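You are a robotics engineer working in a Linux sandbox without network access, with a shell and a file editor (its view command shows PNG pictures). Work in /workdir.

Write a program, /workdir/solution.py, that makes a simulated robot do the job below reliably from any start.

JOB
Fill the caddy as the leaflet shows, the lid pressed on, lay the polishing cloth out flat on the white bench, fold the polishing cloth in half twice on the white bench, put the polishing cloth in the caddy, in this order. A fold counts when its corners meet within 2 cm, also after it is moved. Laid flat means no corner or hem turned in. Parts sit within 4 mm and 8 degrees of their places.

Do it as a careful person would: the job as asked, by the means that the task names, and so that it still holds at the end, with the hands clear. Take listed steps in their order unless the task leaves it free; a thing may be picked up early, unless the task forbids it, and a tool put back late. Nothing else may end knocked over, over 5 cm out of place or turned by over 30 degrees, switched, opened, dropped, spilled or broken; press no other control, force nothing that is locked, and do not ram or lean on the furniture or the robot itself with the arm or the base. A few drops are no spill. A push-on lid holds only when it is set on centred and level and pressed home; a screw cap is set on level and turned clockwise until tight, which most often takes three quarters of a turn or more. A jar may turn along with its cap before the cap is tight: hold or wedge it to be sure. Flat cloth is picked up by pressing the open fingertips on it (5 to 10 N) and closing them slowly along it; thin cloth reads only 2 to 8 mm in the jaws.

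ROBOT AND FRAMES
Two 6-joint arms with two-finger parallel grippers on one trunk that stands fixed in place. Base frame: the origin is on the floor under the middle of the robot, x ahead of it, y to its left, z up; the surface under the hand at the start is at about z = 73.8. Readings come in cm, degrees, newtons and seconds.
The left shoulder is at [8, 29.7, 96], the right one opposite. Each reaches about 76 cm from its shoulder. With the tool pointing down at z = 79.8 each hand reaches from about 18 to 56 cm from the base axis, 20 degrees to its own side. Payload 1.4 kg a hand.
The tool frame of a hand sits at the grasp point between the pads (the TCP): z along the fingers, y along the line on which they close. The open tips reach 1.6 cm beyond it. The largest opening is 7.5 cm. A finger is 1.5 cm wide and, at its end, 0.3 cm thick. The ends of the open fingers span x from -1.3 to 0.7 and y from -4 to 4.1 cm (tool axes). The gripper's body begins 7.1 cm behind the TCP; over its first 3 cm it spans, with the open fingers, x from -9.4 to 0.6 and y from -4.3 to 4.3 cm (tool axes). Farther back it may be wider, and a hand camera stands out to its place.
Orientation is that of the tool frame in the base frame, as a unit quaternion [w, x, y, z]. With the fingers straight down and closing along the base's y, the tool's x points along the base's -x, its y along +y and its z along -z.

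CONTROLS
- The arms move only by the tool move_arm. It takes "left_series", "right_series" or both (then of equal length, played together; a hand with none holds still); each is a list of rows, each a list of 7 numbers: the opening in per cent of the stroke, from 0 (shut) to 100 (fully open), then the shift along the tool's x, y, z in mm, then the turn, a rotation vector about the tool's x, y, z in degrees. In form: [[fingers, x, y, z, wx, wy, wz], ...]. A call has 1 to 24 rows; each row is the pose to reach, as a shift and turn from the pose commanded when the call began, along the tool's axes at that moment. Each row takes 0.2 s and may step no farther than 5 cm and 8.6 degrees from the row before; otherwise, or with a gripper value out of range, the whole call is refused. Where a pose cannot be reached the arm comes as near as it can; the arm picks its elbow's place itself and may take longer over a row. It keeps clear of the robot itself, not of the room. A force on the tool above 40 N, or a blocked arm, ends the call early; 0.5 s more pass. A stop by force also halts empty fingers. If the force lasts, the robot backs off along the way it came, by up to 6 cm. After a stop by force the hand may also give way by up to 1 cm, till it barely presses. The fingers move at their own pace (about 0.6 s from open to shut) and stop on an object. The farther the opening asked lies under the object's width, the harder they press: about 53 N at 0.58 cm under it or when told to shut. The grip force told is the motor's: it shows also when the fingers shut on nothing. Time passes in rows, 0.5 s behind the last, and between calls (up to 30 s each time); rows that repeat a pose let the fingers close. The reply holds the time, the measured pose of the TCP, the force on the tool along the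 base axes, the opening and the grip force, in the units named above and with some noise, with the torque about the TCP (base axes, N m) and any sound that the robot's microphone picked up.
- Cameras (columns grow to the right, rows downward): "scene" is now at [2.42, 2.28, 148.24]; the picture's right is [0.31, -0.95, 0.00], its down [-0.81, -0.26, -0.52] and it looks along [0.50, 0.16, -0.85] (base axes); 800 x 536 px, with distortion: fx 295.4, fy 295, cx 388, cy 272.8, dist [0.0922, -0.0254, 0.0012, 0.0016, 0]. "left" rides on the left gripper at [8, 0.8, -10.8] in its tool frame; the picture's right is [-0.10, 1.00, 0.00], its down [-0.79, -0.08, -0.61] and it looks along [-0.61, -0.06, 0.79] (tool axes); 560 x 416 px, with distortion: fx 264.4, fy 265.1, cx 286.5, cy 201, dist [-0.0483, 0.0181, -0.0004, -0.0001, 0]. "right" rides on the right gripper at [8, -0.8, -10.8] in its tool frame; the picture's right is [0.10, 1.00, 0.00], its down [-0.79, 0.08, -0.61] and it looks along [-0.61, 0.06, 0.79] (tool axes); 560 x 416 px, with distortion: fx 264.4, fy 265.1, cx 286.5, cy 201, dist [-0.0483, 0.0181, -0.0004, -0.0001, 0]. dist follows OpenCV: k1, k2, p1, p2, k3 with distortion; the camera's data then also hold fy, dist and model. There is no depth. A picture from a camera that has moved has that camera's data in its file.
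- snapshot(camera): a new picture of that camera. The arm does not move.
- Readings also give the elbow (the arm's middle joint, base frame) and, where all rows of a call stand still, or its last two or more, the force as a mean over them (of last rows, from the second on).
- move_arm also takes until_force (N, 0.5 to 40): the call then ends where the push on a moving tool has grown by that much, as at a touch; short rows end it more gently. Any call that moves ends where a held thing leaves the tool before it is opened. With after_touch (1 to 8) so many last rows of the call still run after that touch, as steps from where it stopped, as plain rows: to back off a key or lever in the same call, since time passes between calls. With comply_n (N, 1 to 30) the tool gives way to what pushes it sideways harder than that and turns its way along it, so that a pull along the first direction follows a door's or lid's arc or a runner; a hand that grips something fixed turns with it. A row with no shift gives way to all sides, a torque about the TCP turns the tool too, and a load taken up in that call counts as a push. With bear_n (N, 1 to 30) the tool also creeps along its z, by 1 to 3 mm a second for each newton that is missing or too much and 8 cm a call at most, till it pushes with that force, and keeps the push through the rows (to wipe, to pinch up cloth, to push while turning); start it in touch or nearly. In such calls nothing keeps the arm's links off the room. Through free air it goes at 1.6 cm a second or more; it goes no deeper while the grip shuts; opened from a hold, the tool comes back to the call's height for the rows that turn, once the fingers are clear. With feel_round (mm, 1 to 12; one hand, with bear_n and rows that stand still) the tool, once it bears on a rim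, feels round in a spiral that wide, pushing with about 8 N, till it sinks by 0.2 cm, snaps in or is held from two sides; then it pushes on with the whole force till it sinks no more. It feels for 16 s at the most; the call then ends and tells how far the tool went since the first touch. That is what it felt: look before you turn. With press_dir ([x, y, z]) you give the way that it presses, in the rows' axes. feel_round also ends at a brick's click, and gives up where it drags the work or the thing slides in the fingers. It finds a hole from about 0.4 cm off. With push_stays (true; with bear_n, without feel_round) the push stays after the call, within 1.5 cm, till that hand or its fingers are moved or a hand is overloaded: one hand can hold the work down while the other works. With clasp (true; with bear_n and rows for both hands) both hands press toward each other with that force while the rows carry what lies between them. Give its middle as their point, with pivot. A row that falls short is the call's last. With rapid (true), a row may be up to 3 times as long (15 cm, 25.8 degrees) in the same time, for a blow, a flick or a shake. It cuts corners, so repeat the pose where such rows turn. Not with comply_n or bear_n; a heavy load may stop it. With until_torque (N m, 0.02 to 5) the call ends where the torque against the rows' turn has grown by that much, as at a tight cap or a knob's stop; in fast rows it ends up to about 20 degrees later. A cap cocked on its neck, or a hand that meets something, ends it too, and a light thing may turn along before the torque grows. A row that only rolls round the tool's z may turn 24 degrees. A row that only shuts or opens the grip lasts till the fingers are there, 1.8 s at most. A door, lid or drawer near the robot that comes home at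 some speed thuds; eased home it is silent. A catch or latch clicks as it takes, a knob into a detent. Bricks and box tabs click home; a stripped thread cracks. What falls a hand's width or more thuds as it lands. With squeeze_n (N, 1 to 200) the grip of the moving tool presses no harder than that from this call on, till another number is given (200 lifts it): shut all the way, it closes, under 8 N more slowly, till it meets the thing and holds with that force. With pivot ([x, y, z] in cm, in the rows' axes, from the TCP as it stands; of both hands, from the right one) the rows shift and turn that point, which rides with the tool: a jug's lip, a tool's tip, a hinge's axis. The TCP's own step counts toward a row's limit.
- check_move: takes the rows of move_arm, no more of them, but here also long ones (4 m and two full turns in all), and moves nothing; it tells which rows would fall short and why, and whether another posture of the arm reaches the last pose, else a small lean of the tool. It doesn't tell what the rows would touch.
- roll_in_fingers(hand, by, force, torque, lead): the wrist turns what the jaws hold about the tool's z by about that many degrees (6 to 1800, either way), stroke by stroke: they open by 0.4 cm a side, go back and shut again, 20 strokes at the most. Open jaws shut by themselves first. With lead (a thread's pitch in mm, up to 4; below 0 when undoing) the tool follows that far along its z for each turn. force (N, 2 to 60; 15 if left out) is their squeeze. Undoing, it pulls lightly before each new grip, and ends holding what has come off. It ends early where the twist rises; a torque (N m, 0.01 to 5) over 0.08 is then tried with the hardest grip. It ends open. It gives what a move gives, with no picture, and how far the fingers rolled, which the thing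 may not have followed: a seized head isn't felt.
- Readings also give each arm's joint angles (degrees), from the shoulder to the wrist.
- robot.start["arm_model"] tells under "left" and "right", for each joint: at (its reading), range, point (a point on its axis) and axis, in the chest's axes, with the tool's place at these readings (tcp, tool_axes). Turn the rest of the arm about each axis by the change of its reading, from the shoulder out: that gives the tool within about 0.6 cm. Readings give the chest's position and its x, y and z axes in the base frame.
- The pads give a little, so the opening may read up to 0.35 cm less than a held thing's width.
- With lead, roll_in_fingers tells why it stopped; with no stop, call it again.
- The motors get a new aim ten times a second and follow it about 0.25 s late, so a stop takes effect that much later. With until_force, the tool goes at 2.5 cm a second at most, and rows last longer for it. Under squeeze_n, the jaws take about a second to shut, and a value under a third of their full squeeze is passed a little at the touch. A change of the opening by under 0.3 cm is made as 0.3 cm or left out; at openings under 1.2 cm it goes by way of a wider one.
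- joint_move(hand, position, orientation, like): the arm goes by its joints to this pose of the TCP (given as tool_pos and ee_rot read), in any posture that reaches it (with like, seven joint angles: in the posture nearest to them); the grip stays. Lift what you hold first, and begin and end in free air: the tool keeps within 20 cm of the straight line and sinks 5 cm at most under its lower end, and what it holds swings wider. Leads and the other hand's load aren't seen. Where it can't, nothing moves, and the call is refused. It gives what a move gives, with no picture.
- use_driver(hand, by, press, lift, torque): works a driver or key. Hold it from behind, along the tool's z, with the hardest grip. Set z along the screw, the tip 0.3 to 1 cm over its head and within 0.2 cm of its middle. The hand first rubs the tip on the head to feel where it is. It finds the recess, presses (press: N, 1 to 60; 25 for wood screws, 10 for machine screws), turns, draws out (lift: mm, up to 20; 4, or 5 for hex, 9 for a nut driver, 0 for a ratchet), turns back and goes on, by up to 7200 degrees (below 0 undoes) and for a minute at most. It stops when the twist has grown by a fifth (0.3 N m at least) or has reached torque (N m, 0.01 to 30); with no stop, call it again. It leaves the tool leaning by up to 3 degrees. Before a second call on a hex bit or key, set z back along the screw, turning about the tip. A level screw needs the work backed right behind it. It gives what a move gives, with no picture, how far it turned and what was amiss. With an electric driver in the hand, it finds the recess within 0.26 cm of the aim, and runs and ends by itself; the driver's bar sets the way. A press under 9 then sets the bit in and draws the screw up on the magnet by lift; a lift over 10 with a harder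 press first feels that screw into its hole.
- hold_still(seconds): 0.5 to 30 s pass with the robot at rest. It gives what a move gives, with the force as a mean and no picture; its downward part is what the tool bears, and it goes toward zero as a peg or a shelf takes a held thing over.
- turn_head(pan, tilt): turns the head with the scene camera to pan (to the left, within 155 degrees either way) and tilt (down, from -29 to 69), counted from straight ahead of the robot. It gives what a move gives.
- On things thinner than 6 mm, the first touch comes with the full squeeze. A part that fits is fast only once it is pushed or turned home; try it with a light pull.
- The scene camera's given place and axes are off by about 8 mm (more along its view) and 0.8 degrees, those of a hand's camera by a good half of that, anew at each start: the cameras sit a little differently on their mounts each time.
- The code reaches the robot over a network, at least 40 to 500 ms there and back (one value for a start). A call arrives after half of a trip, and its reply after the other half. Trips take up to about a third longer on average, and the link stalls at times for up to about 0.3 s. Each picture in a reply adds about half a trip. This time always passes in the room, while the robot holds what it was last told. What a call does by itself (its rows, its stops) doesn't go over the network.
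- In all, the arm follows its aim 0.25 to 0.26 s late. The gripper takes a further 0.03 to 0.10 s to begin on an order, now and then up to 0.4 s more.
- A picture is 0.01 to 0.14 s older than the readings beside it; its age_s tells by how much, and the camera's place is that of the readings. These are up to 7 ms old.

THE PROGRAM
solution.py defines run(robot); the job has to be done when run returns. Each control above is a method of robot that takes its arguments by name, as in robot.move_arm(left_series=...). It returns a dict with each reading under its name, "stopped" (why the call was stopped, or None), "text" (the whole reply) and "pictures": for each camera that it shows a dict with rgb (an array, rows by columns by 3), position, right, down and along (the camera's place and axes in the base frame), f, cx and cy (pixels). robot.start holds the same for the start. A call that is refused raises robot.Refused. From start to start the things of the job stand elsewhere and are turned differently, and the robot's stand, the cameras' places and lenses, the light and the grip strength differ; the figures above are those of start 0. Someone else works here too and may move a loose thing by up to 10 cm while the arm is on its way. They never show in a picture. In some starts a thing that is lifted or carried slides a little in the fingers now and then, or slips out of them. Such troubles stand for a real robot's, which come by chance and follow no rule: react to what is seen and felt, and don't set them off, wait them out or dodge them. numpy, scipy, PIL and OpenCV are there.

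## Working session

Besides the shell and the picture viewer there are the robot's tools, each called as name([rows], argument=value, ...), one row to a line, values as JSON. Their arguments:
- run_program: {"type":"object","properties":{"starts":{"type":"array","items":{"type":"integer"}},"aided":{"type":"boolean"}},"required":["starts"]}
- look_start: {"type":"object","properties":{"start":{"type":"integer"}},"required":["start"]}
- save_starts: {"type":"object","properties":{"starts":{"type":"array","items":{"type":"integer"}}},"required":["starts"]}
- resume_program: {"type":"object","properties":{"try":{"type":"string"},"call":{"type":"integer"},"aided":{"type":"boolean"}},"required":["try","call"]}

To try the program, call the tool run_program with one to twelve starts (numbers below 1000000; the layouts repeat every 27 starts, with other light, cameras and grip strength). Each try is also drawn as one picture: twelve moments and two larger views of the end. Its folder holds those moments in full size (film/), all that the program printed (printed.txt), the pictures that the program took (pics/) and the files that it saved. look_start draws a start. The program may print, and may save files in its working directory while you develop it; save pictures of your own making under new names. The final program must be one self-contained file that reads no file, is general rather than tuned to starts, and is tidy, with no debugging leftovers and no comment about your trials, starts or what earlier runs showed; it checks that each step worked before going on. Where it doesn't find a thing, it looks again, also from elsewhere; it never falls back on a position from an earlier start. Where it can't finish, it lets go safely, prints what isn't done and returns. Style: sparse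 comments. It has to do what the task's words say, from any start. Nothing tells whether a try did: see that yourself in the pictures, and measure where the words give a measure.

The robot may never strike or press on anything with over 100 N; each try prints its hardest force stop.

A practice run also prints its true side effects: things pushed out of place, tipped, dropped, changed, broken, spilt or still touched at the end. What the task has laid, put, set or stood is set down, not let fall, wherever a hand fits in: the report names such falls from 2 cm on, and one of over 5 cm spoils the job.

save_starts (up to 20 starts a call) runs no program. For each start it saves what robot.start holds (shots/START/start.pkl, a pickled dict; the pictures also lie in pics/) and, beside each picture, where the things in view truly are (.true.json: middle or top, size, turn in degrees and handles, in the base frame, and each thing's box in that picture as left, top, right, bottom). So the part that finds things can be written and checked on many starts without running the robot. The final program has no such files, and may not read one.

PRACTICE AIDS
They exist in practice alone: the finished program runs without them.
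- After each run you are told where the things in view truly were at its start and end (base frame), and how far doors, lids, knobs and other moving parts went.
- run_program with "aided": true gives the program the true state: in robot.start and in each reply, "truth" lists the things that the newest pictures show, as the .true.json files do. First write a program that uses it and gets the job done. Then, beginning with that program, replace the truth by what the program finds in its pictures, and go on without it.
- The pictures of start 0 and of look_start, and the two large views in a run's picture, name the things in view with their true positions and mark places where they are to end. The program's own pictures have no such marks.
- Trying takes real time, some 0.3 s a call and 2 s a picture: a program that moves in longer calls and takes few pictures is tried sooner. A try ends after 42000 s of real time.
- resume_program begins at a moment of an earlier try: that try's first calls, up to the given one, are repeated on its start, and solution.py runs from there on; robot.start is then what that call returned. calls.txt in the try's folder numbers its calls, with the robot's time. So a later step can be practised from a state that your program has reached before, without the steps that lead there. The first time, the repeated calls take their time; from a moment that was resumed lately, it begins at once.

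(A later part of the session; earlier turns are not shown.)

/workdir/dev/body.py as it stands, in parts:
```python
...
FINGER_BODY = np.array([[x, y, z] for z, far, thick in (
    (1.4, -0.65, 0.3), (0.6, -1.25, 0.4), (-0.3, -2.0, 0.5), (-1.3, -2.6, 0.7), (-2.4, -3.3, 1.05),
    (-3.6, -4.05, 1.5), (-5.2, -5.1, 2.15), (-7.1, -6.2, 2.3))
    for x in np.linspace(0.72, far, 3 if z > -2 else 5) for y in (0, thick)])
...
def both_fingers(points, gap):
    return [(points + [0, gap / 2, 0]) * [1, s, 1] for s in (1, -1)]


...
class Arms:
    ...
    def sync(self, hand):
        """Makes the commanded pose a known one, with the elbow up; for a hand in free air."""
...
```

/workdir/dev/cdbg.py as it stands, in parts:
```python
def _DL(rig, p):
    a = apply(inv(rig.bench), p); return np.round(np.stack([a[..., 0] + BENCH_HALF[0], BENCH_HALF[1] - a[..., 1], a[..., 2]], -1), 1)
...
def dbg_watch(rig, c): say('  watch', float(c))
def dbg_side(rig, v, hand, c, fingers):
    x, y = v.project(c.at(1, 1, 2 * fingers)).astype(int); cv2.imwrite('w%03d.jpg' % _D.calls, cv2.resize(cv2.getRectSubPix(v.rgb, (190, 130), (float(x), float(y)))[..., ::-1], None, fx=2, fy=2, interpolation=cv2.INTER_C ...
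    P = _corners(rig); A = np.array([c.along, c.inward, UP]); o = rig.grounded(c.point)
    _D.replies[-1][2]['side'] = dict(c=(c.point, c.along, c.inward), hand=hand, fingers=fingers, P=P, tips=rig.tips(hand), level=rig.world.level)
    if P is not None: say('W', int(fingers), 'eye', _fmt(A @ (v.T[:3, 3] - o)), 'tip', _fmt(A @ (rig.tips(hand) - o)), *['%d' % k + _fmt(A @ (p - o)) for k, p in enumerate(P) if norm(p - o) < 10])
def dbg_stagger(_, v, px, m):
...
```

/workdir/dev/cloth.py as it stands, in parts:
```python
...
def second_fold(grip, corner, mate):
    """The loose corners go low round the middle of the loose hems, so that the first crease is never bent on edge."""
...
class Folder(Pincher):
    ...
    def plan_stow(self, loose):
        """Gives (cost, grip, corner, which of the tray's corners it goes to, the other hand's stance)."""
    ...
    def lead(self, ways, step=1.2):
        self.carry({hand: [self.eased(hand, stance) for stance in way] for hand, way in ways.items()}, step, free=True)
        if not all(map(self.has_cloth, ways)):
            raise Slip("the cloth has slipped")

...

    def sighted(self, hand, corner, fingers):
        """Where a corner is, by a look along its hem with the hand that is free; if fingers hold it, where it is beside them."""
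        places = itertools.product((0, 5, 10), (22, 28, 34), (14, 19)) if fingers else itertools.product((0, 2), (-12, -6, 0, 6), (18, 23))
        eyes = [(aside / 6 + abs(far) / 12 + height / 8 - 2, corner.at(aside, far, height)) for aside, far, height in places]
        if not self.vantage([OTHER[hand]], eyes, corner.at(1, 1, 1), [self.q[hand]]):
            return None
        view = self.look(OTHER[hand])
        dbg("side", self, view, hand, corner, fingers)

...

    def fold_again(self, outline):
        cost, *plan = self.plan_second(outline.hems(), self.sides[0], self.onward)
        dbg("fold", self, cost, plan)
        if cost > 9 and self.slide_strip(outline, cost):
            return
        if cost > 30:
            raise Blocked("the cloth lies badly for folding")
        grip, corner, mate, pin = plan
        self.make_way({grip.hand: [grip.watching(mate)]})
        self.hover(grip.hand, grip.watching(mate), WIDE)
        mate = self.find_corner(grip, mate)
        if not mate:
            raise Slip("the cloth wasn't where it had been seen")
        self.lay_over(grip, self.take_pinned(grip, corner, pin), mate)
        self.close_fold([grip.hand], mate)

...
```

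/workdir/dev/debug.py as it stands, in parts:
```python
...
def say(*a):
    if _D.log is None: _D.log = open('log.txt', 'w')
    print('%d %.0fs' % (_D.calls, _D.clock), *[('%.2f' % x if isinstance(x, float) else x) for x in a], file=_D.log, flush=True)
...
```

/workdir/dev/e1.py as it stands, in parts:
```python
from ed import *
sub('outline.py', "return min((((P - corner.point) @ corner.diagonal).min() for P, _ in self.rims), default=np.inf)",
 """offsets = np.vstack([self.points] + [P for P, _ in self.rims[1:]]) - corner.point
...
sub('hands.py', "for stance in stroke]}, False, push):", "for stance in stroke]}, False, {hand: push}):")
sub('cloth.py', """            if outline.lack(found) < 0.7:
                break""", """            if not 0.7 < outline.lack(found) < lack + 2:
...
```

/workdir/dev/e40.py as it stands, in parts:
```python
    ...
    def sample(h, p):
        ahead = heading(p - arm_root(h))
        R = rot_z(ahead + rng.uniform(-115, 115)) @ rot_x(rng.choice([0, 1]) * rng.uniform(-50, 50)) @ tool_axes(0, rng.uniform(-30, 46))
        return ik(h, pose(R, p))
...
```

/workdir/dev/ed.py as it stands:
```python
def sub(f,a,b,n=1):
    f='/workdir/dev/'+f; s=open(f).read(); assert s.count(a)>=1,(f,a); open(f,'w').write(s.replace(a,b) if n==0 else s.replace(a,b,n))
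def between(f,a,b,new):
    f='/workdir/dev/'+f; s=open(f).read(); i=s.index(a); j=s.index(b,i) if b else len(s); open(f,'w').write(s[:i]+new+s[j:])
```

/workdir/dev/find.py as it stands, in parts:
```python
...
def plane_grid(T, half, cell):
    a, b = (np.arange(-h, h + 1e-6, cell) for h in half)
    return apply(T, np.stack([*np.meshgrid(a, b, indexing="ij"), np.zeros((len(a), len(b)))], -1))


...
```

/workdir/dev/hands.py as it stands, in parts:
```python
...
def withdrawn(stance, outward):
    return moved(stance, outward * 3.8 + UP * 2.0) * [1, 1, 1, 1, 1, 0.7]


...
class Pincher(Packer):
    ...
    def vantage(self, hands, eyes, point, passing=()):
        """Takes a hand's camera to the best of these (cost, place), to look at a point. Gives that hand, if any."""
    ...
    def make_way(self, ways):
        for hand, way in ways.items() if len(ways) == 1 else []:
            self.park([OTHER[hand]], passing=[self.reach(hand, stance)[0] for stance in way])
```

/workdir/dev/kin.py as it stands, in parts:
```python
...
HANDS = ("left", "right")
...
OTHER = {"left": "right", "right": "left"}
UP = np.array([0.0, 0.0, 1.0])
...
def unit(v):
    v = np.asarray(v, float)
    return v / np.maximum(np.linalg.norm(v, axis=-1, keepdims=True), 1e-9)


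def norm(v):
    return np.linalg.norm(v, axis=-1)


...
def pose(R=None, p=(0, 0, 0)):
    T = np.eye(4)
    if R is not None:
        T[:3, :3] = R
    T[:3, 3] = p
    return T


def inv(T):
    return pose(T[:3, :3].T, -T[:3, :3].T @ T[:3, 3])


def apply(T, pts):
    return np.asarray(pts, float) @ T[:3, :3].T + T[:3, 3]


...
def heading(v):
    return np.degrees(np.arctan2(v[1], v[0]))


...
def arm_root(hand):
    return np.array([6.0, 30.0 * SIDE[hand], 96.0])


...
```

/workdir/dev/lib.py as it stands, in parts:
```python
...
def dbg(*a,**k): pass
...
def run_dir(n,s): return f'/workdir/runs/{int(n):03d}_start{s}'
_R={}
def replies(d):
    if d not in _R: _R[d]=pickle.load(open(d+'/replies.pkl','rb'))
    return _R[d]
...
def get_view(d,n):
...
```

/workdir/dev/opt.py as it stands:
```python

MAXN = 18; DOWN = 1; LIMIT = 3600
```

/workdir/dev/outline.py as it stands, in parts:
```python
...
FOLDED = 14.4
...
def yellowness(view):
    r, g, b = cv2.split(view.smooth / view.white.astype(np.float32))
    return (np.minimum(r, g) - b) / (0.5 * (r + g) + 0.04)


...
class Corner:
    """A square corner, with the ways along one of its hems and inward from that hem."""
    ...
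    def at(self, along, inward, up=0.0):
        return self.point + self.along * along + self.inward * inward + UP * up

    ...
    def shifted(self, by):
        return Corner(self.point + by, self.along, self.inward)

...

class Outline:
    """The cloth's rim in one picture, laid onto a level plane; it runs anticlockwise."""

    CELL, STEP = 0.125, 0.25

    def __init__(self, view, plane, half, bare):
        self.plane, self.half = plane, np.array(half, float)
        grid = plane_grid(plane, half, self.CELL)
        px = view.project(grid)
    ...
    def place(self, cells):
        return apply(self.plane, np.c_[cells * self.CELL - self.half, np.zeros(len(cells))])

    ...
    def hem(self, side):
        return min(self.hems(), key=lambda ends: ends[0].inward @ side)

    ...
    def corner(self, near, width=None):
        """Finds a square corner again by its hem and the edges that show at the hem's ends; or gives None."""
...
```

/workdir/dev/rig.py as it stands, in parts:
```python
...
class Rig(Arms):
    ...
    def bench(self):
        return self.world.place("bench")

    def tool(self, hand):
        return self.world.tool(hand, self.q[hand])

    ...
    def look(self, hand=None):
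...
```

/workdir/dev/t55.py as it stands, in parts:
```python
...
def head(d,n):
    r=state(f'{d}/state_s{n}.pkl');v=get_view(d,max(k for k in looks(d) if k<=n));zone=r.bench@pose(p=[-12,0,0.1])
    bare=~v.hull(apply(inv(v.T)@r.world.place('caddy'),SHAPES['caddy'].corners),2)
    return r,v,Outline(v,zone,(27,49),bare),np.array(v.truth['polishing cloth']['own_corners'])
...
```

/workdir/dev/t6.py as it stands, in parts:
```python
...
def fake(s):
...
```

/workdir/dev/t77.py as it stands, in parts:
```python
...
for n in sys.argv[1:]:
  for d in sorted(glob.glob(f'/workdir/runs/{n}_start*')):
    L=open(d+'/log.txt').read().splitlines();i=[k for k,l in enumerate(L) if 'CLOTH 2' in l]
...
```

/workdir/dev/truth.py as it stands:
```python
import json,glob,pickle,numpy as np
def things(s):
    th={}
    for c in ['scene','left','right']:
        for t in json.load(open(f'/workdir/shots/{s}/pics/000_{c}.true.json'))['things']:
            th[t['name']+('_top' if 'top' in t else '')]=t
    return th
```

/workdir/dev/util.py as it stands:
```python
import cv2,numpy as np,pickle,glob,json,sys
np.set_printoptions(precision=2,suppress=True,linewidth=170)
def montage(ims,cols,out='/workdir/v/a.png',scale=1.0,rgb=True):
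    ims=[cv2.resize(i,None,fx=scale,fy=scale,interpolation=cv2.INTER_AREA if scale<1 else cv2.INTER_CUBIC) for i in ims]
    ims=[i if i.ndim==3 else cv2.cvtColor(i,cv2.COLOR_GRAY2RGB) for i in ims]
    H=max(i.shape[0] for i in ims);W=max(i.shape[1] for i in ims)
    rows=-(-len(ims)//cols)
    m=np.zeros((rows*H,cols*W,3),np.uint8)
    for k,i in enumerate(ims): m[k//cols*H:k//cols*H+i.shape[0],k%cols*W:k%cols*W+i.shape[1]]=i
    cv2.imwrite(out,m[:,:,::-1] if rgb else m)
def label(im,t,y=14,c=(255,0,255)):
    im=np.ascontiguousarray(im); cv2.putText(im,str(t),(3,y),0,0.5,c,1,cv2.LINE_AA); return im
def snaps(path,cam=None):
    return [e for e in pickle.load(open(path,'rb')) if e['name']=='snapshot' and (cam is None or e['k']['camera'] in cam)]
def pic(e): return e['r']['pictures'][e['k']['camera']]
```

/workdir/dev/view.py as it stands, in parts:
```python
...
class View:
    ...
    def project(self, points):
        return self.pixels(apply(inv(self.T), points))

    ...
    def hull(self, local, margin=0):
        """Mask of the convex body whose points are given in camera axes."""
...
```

```bash
cd /workdir/dev; python - <<'E'
from ed import *
sub('outline.py','''class Outline:''','''def cloth_at(view, places):
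    rich = sample(yellowness(view), view.project(places))
    return ndimage.binary_opening(rich > max(0.55 * np.percentile(rich, 90), 0.2), iterations=2)


def utmost(places, way):
    """The middle of those places that lie farthest this way."""
    reach = places @ unit(way)
    return places[reach > reach.max() - 0.4].mean(0) if len(places) else np.full(3, np.nan)


def overhang(view, tool, along):
    """From the end of the shut fingers to the corner of the hem that they hold, in a view of the cloth's face."""
    run, rise = np.meshgrid(np.arange(-8, 4, 0.1), np.arange(-1.6, 4, 0.1), indexing="ij")
    places = apply(tool, [0, 0, 1.4]) + run[..., None] * along + rise[..., None] * UP
    cloth, between = cloth_at(view, places), np.abs(run) < 1.5
    fingers = view.hull(apply(inv(view.T) @ tool, np.vstack(both_fingers(FINGER_BODY, 0.3))))
    seen, told = (utmost(places[mask & between], -UP) for mask in (~cloth, sample(np.float32(fingers), view.project(places)) > 0.5))
    dbg("fingers", None, np.array([along, UP]) @ (seen - told))
    return utmost(places[cloth], 0.6 * UP - along) - apply(tool, [0, 0, 1.4]) - np.clip(seen - told, -0.7, 0.7)


class Outline:''')
between('cloth.py','    def sighted(','    def fold_again(','''    def helping_view(self, hand, corner, places):
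        """A look along a corner's side by the hand that is free, from one of these places; or None."""
        eyes = [(aside / 6 + abs(far) / 12 + height / 8 - 2, corner.at(aside, far, height)) for aside, far, height in itertools.product(*places)]
        return self.vantage([OTHER[hand]], eyes, corner.at(1, 1, 1), [self.q[hand]]) and self.look(OTHER[hand])

    def lay_over(self, grip, corner, mate):
        """Swings the held hem onto its mate, once the other hand has seen where their loose corners are."""
        hand, far, shift = grip.hand, grip.aside > FOLDED / 2, np.zeros(3)
        held, loose = (Corner(end.at(FOLDED, 0), -end.along, end.inward) if far else end for end in (corner, mate))
        self.lead({hand: second_fold(grip, corner, mate)[:1]})
        self.sync(hand)
        dbg("tell", self, "lift", hand, corner)
        view = self.helping_view(hand, held, ((0, 5, 10), (22, 28, 34), (14, 19)))
        if view:
            extra = overhang(view, self.tool(hand), held.along) + held.along * min(grip.aside, FOLDED - grip.aside) - UP
            shift += np.nan_to_num(0.5 * extra[2] * loose.inward - 0.75 * (extra @ held.along + 0.2) * loose.along)
            dbg("side", self, view, hand, held, True, extra)
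        view = self.helping_view(hand, loose, ((0, 2), (-12, -6, 0, 6), (18, 23)))
        if view:
            places = plane_grid(pose(p=loose.at(0.5, 0.5, 0.5)), (4, 4), 0.1)
            extra = utmost(places[cloth_at(view, places)], -loose.along - 0.6 * loose.inward) - loose.point
            shift += np.nan_to_num(0.5 * (extra @ loose.along - 0.4) * loose.along)
            dbg("side", self, view, hand, loose, False, extra)
        ways = {hand: second_fold(grip, corner, mate.shifted(shift * 2 / max(norm(shift), 2)))[1:]}
        self.make_way(ways)
        self.lead(ways, 1.0)

''')
sub('cdbg.py','def dbg_side(rig, v, hand, c, fingers):','def dbg_fingers(_, d): say("  fingers", d)\ndef dbg_side(rig, v, hand, c, fingers, extra):')
sub('cdbg.py',"    if P is not None: say('W', int(fingers), 'eye'","    say('  extra', A @ extra)\n    if P is not None: say('W', int(fingers), 'eye'")
E
cat > t78.py <<'E'
from lib import *
import lib
np.set_printoptions(precision=1,suppress=True,linewidth=220)
F=[];lib.dbg=lambda k,*a:F.append(a[1]) if k=='fingers' else 0
for n in sys.argv[1:]:
  for d in sorted(glob.glob(f'/workdir/runs/{n}_start*')):
    for k,r in enumerate(replies(d)):
        s=r[2].get('side')
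        if not s: continue
        v=get_view(d,k);c=Corner(*s['c']);A=np.array([c.along,c.inward,UP]);P=s['P'];P=P[norm(P-c.point)<10]
        if s['fingers']:
            T=v.info['tools'][s['hand']];print(d[-3:],k,'held',A@overhang(v,T,c.along),F[-1],'true',*((P-apply(T,[0,0,1.4]))@A.T))
        else:
            places=plane_grid(pose(p=c.at(.5,.5,.5)),(4,4),.1);print(d[-3:],k,'mate',A@(utmost(places[cloth_at(v,places)],-c.along-.6*c.inward)-c.point),'true',*((P-c.point)@A.T))
    lib._R.clear()
E
python t78.py 134; cat t31.py
```

```text
202 28 held [-3.  -0.   0.8] [-0.9  0.7] true [-4.2 -0.   1.1] [-3.8 -0.2  1.4]
202 30 mate [1.2 1.  0.5] true [ 1.5 -0.   1.5] [1.6 1.4 1.5]
202 348 held [-2.2 -0.   0.9] [-0.7  0.8] true [-3.1 -0.4  1.3] [-1.7 -0.6  1.3]
202 350 mate [0.7 1.4 0.5] true [-0.3  1.6  0. ] [0.5 0.3 1.3]
from t6 import *
import lib
exec(open('cdbg.py').read())
def lay(s):
    for k in range(6):
        if os.path.exists(f'/workdir/shots/{s+27*k}/start.pkl'):
            r=fake(s+27*k)
            if 'caddy' in r.world.on: break
    r.__class__=Folder;r.wary=0;r.fumbled=[];r.heap=r.heap[:0]
    for n in PARTS: r.world.put(n,r.seat(n),on='caddy')
    return r
def chain_plan(r,S):
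    c,*p=r.plan_first(square_hems(S,CLOTH_SIDE));out=' F1 %.1f '%c
    if c>1e9: return out
    out+=_plan(p);M={g.hand:m for g,_,m in p[0]};side=-M['left'].inward
    c,*p=r.plan_second(hems_of(np.array([M['left'].at(0,FOLDED),M['right'].at(0,FOLDED),M['right'].point,M['left'].point])),side);out+=' |F2 %.1f '%c
    if c>1e9: return out
    out+=_plan(p);m=p[2];loose=Corner(m.at(FOLDED,0),-m.along,m.inward) if m.along@side>0 else m
    c,*p=r.plan_stow(loose)
    if c>5:
        b,*sh=r.plan_shove(loose);out+=' |%.1f shove %.1f'%(c,b)
        if b+1<c:
            (h,w),=sh[0].items();out+=' %s %d %s'%(h[0],sh[1],(w[-1]-w[0])[:2].astype(int));loose=loose.swung(sh[1],w[0,:3]).shifted((w[-1]-w[0])[:3]);c,*p=r.plan_stow(loose)
    return out+' |stow %.1f '%c+(_plan(p) if c<1e9 else '')
if __name__=='__main__':
  for s in map(int,sys.argv[1:]):
    r=lay(s);t=time.time();lib.dbg=lambda k,*a:k=='site' and globals().update(SC=a[1]);S=r.site=r.find_site()
    print(s,'%.1f'%SC,S[:2,3].astype(int),round(heading(S[:3,0])),'%.0fs'%(time.time()-t),chain_plan(r,S),'%.0fs'%(time.time()-t),flush=True)
```

```bash
cd /workdir/dev; cat > t79.py <<'E'
from lib import *
import lib
ims=[]
for d in sorted(sum((glob.glob(f'/workdir/runs/{n}*') for n in sys.argv[2:]),[])):
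    for k,r in enumerate(replies(d)):
        s=r[2].get('side')
        if not s or str(int(s['fingers'])) not in sys.argv[1]: continue
        v=get_view(d,k);c=Corner(*s['c']);P=s['P'];P=P[norm(P-c.point)<10];S=3 if s['fingers'] else 2
        im=cv2.resize(v.rgb,None,fx=S,fy=S,interpolation=cv2.INTER_CUBIC);T=v.info['tools'][s['hand']]
        for p in v.project(P): cv2.circle(im,tuple(((p+.5)*S).astype(int).tolist()),3,(255,0,0),-1)
        for p in v.project(apply(T,np.vstack(both_fingers(FINGER_BODY,.3)))): cv2.circle(im,tuple(((p+.5)*S).astype(int).tolist()),2,(0,255,0),-1)
        ims.append(label(cv2.getRectSubPix(im,(280,220),tuple((v.project(P.mean(0)+c.along*1.5)*S).tolist())),'%s:%d'%(d[-3:],k)))
    lib._R.clear()
montage(ims,4,scale=1)
E
python t79.py 01 134; python t31.py 26
```

```text
26 58.6 [ 40 -31] 36 67s  F1 inf  68s
```

View /workdir/v/a.png

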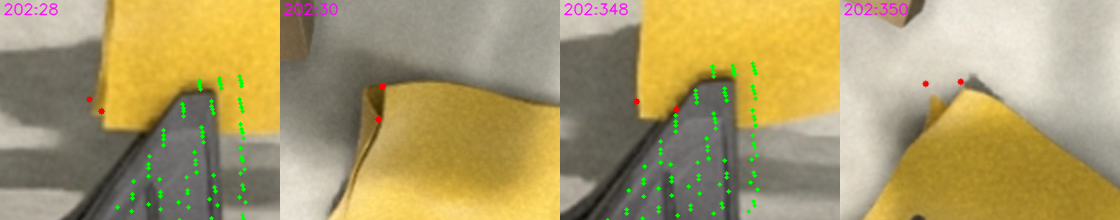

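```bash
cd /workdir/dev; python - <<'E'
from t31 import *
ims=[]
for s in (26,53,80,107,134):
    f=glob.glob(f'/workdir/shots/{s}/pics/*scene*.png')
    r=fake(s);print(s,r.bench[:2,3].round(),round(heading(r.bench[:3,0])),{n:(r.world.place(n)[:2,3].round(),_DL(r,r.world.place(n)[:3,3])[:2]) for n in ('caddy','stand','leaflet') if n in r.world.on},[_DL(r,arm_root(h))[:2] for h in HANDS])
    if s in (26,53): ims.append(label(cv2.imread(f[0])[:,:,::-1],str(s)))
for s in (13,0,5,8,17):
    r=fake(s);print(s,r.bench[:2,3].round(),round(heading(r.bench[:3,0])),{n:(r.world.place(n)[:2,3].round(),_DL(r,r.world.place(n)[:3,3])[:2]) for n in ('caddy','stand','leaflet') if n in r.world.on},[_DL(r,arm_root(h))[:2] for h in HANDS])
montage(ims,2,scale=0.75)
E
```

```text
Traceback (most recent call last):
  File "<stdin>", line 5, in <module>
NameError: name '_DL' is not defined
```

View /workdir/v/a.png

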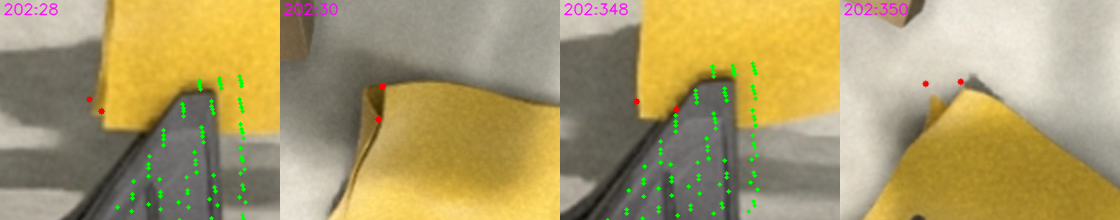

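```bash
cd /workdir/dev; python - <<'E'
from t31 import *
from t31 import _DL
ims=[]
for s in (26,53,80,107,134,13,0,5,8,17):
    f=glob.glob(f'/workdir/shots/{s}/pics/*scene*.png')
    r=fake(s);print(s,r.bench[:2,3].round(),round(heading(r.bench[:3,0])),*[(n,*r.world.place(n)[:2,3].round().tolist(),*_DL(r,r.world.place(n)[:3,3])[:2].tolist()) for n in ('caddy','stand','leaflet') if n in r.world.on],*[_DL(r,arm_root(h))[:2] for h in HANDS])
    if s in (26,53): ims.append(label(cv2.imread(f[0])[:,:,::-1],str(s)))
montage(ims,2,scale=0.75)
E
```

```text
26 [ 39. -54.] -54 ('caddy', 3.0, -60.0, 18.9, 80.3) ('stand', 24.0, -56.0, 27.8, 61.2) ('leaflet', 39.0, -66.0, 44.8, 55.2) [-52.3  25.3] [-3.8 60.6]
53 [ 39. -54.] -54 ('caddy', 3.0, -60.0, 18.9, 80.3) ('stand', 24.0, -56.0, 27.8, 61.2) ('leaflet', 39.0, -66.0, 44.8, 55.2) [-52.3  25.3] [-3.8 60.6]
80 [ 52. -63.] -54 ('caddy', 16.0, -69.0, 18.9, 80.3) ('stand', 37.0, -65.0, 27.8, 61.2) ('leaflet', 52.0, -75.0, 44.8, 55.2) [-67.3  30.2] [-18.8  65.5]
107 [63.  5.] -9 ('caddy', 42.0, -24.0, 18.8, 80.2) ('stand', 54.0, -7.0, 27.8, 61.1) ('leaflet', 72.0, -4.0, 44.8, 55.2) [-25.4  32.2] [-16.1  91.5]
134 [ 52. -63.] -54 ('caddy', 16.0, -69.0, 18.9, 80.3) ('stand', 37.0, -65.0, 27.8, 61.2) ('leaflet', 52.0, -75.0, 44.8, 55.2) [-67.3  30.2] [-18.8  65.5]
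13 [56. 13.] 10 ('caddy', 47.0, -20.0, 19.5, 79.5) ('stand', 52.0, -1.0, 27.9, 61.3) ('leaflet', 67.0, 8.0, 44.8, 55.2) [-11.7  23. ] [-22.2  82.1]
0 [57. 20.] 9 ('caddy', 46.0, -12.0, 19.2, 77.9) ('stand', 52.0, 6.0, 27.9, 61.2) ('leaflet', 68.0, 14.0, 44.8, 55.2) [-14.  30.] [-23.3  89.3]
5 [57. -3.] -7 ('caddy', 41.0, -34.0, 22.9, 80.7) ('stand', 49.0, -15.0, 27.9, 61.2) ('leaflet', 66.0, -11.0, 44.8, 55.2) [-19.9  21.9] [-12.6  81.4]
8 [60. -1.] 2 ('caddy', 43.0, -36.0, 16.8, 82.1) ('stand', 54.0, -14.0, 27.8, 61.2) ('leaflet', 70.0, -8.0, 44.8, 55.2) [-18.2  15. ] [-20.3  75. ]
17 [75.  2.] -6 ('caddy', 63.0, -28.0, 25.6, 79.1) ('stand', 67.0, -10.0, 27.8, 61.2) ('leaflet', 84.0, -6.0, 44.8, 55.2) [-37.   27.3] [-30.7  87. ]
```

View /workdir/v/a.png

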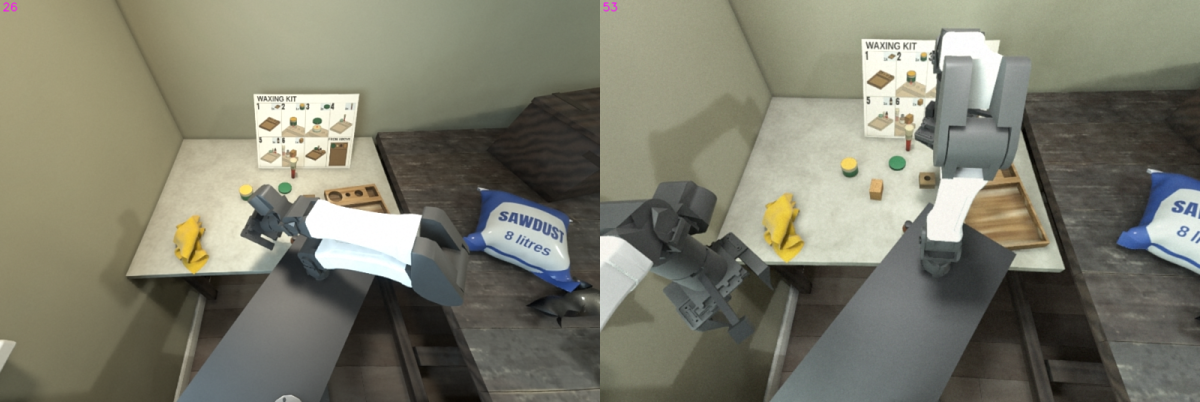

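```bash
cd /workdir/dev; cat > looks.py <<'E'

def _lay_over(self, grip, corner, mate):
    hand, far, way = grip.hand, grip.aside > FOLDED / 2, second_fold(grip, corner, mate); other = OTHER[hand]; Z = np.zeros(3)
    held, loose = (Corner(end.at(FOLDED, 0), -end.along, end.inward) if far else end for end in (corner, mate))
    self.lead({hand: way[:1]}); self.sync(hand)
    dbg("tell", self, "lift", hand, corner)
    view = self.helping_view(hand, held, ((0, 5, 10), (22, 28, 34), (14, 19)))
    if view: dbg("side", self, view, hand, held, 1, Z)
    view = self.helping_view(hand, loose, ((0, 2), (-12, -6, 0, 6), (18, 23)))
    if view: dbg("side", self, view, hand, loose, 0, Z)
    eyes = [(far / 12 + aside / 6 + height / 8 - 4, loose.at(aside, -far, height)) for far, height, aside in itertools.product((22, 28, 34, 40), (12, 15, 18, 22), (0, 4))]
    ok = self.vantage([other], eyes, loose.at(0, 1, 1), [self.reach(hand, stance)[0] for stance in way + [withdrawn(way[-1], -mate.inward)]])
    if ok: dbg("side", self, self.look(other), hand, held, 2, Z)
    else: self.make_way({hand: way})
    self.lead({hand: way[1:]}, 1.0)
    if ok: dbg("side", self, self.look(other), hand, loose, 3, Z)
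Folder.lay_over = _lay_over
_tray_corners = Folder.tray_corners
Folder.tray_corners = lambda rig, spin: _tray_corners(rig, -spin if getattr(_D, 'rounds', 0) else spin)
E
python - <<'E'
from ed import *
sub('cdbg.py','c.at(1, 1, 2 * fingers)','c.at(1, 1, 2 * bool(fingers))')
E
python - <<'E'
from t55 import *
import lib
for s,n in ((202,398),(207,589),(213,513)):
    d=run_dir(129,s);r,v,o,P=head(d,n);r.q=r.world.q;r.state={h+'_finger_gap':7.5 for h in HANDS}
    loose=max(o.hem(r.sides[0]),key=lambda c:c.point@r.sides[1]);tc=Folder.tray_corners
    for sg in (1,-1):
        Folder.tray_corners=lambda rig,spin:tc(rig,sg*spin);c,*p=r.plan_stow(loose);print(s,sg,round(c,2),p and (p[0].hand,p[0].tilt,p[1].spin,p[2]))
    Folder.tray_corners=tc
E
```

```text
202 1 4.87 ('right', 12, np.float64(-1.0), 3)
202 -1 4.86 ('right', 12, np.float64(-1.0), 1)
207 1 0.61 ('right', 12, np.float64(1.0), 1)
207 -1 0.57 ('right', 12, np.float64(1.0), 3)
213 1 1.66 ('right', 12, np.float64(1.0), 1)
213 -1 1.65 ('right', 12, np.float64(1.0), 3)
```

```bash
cd /workdir/dev; echo '
MAXN = 34; DOWN = 1; LIMIT = 6300; ROUNDS = 2' > opt.py; python build.py job opt force looks
```

```text
3341 lines
```

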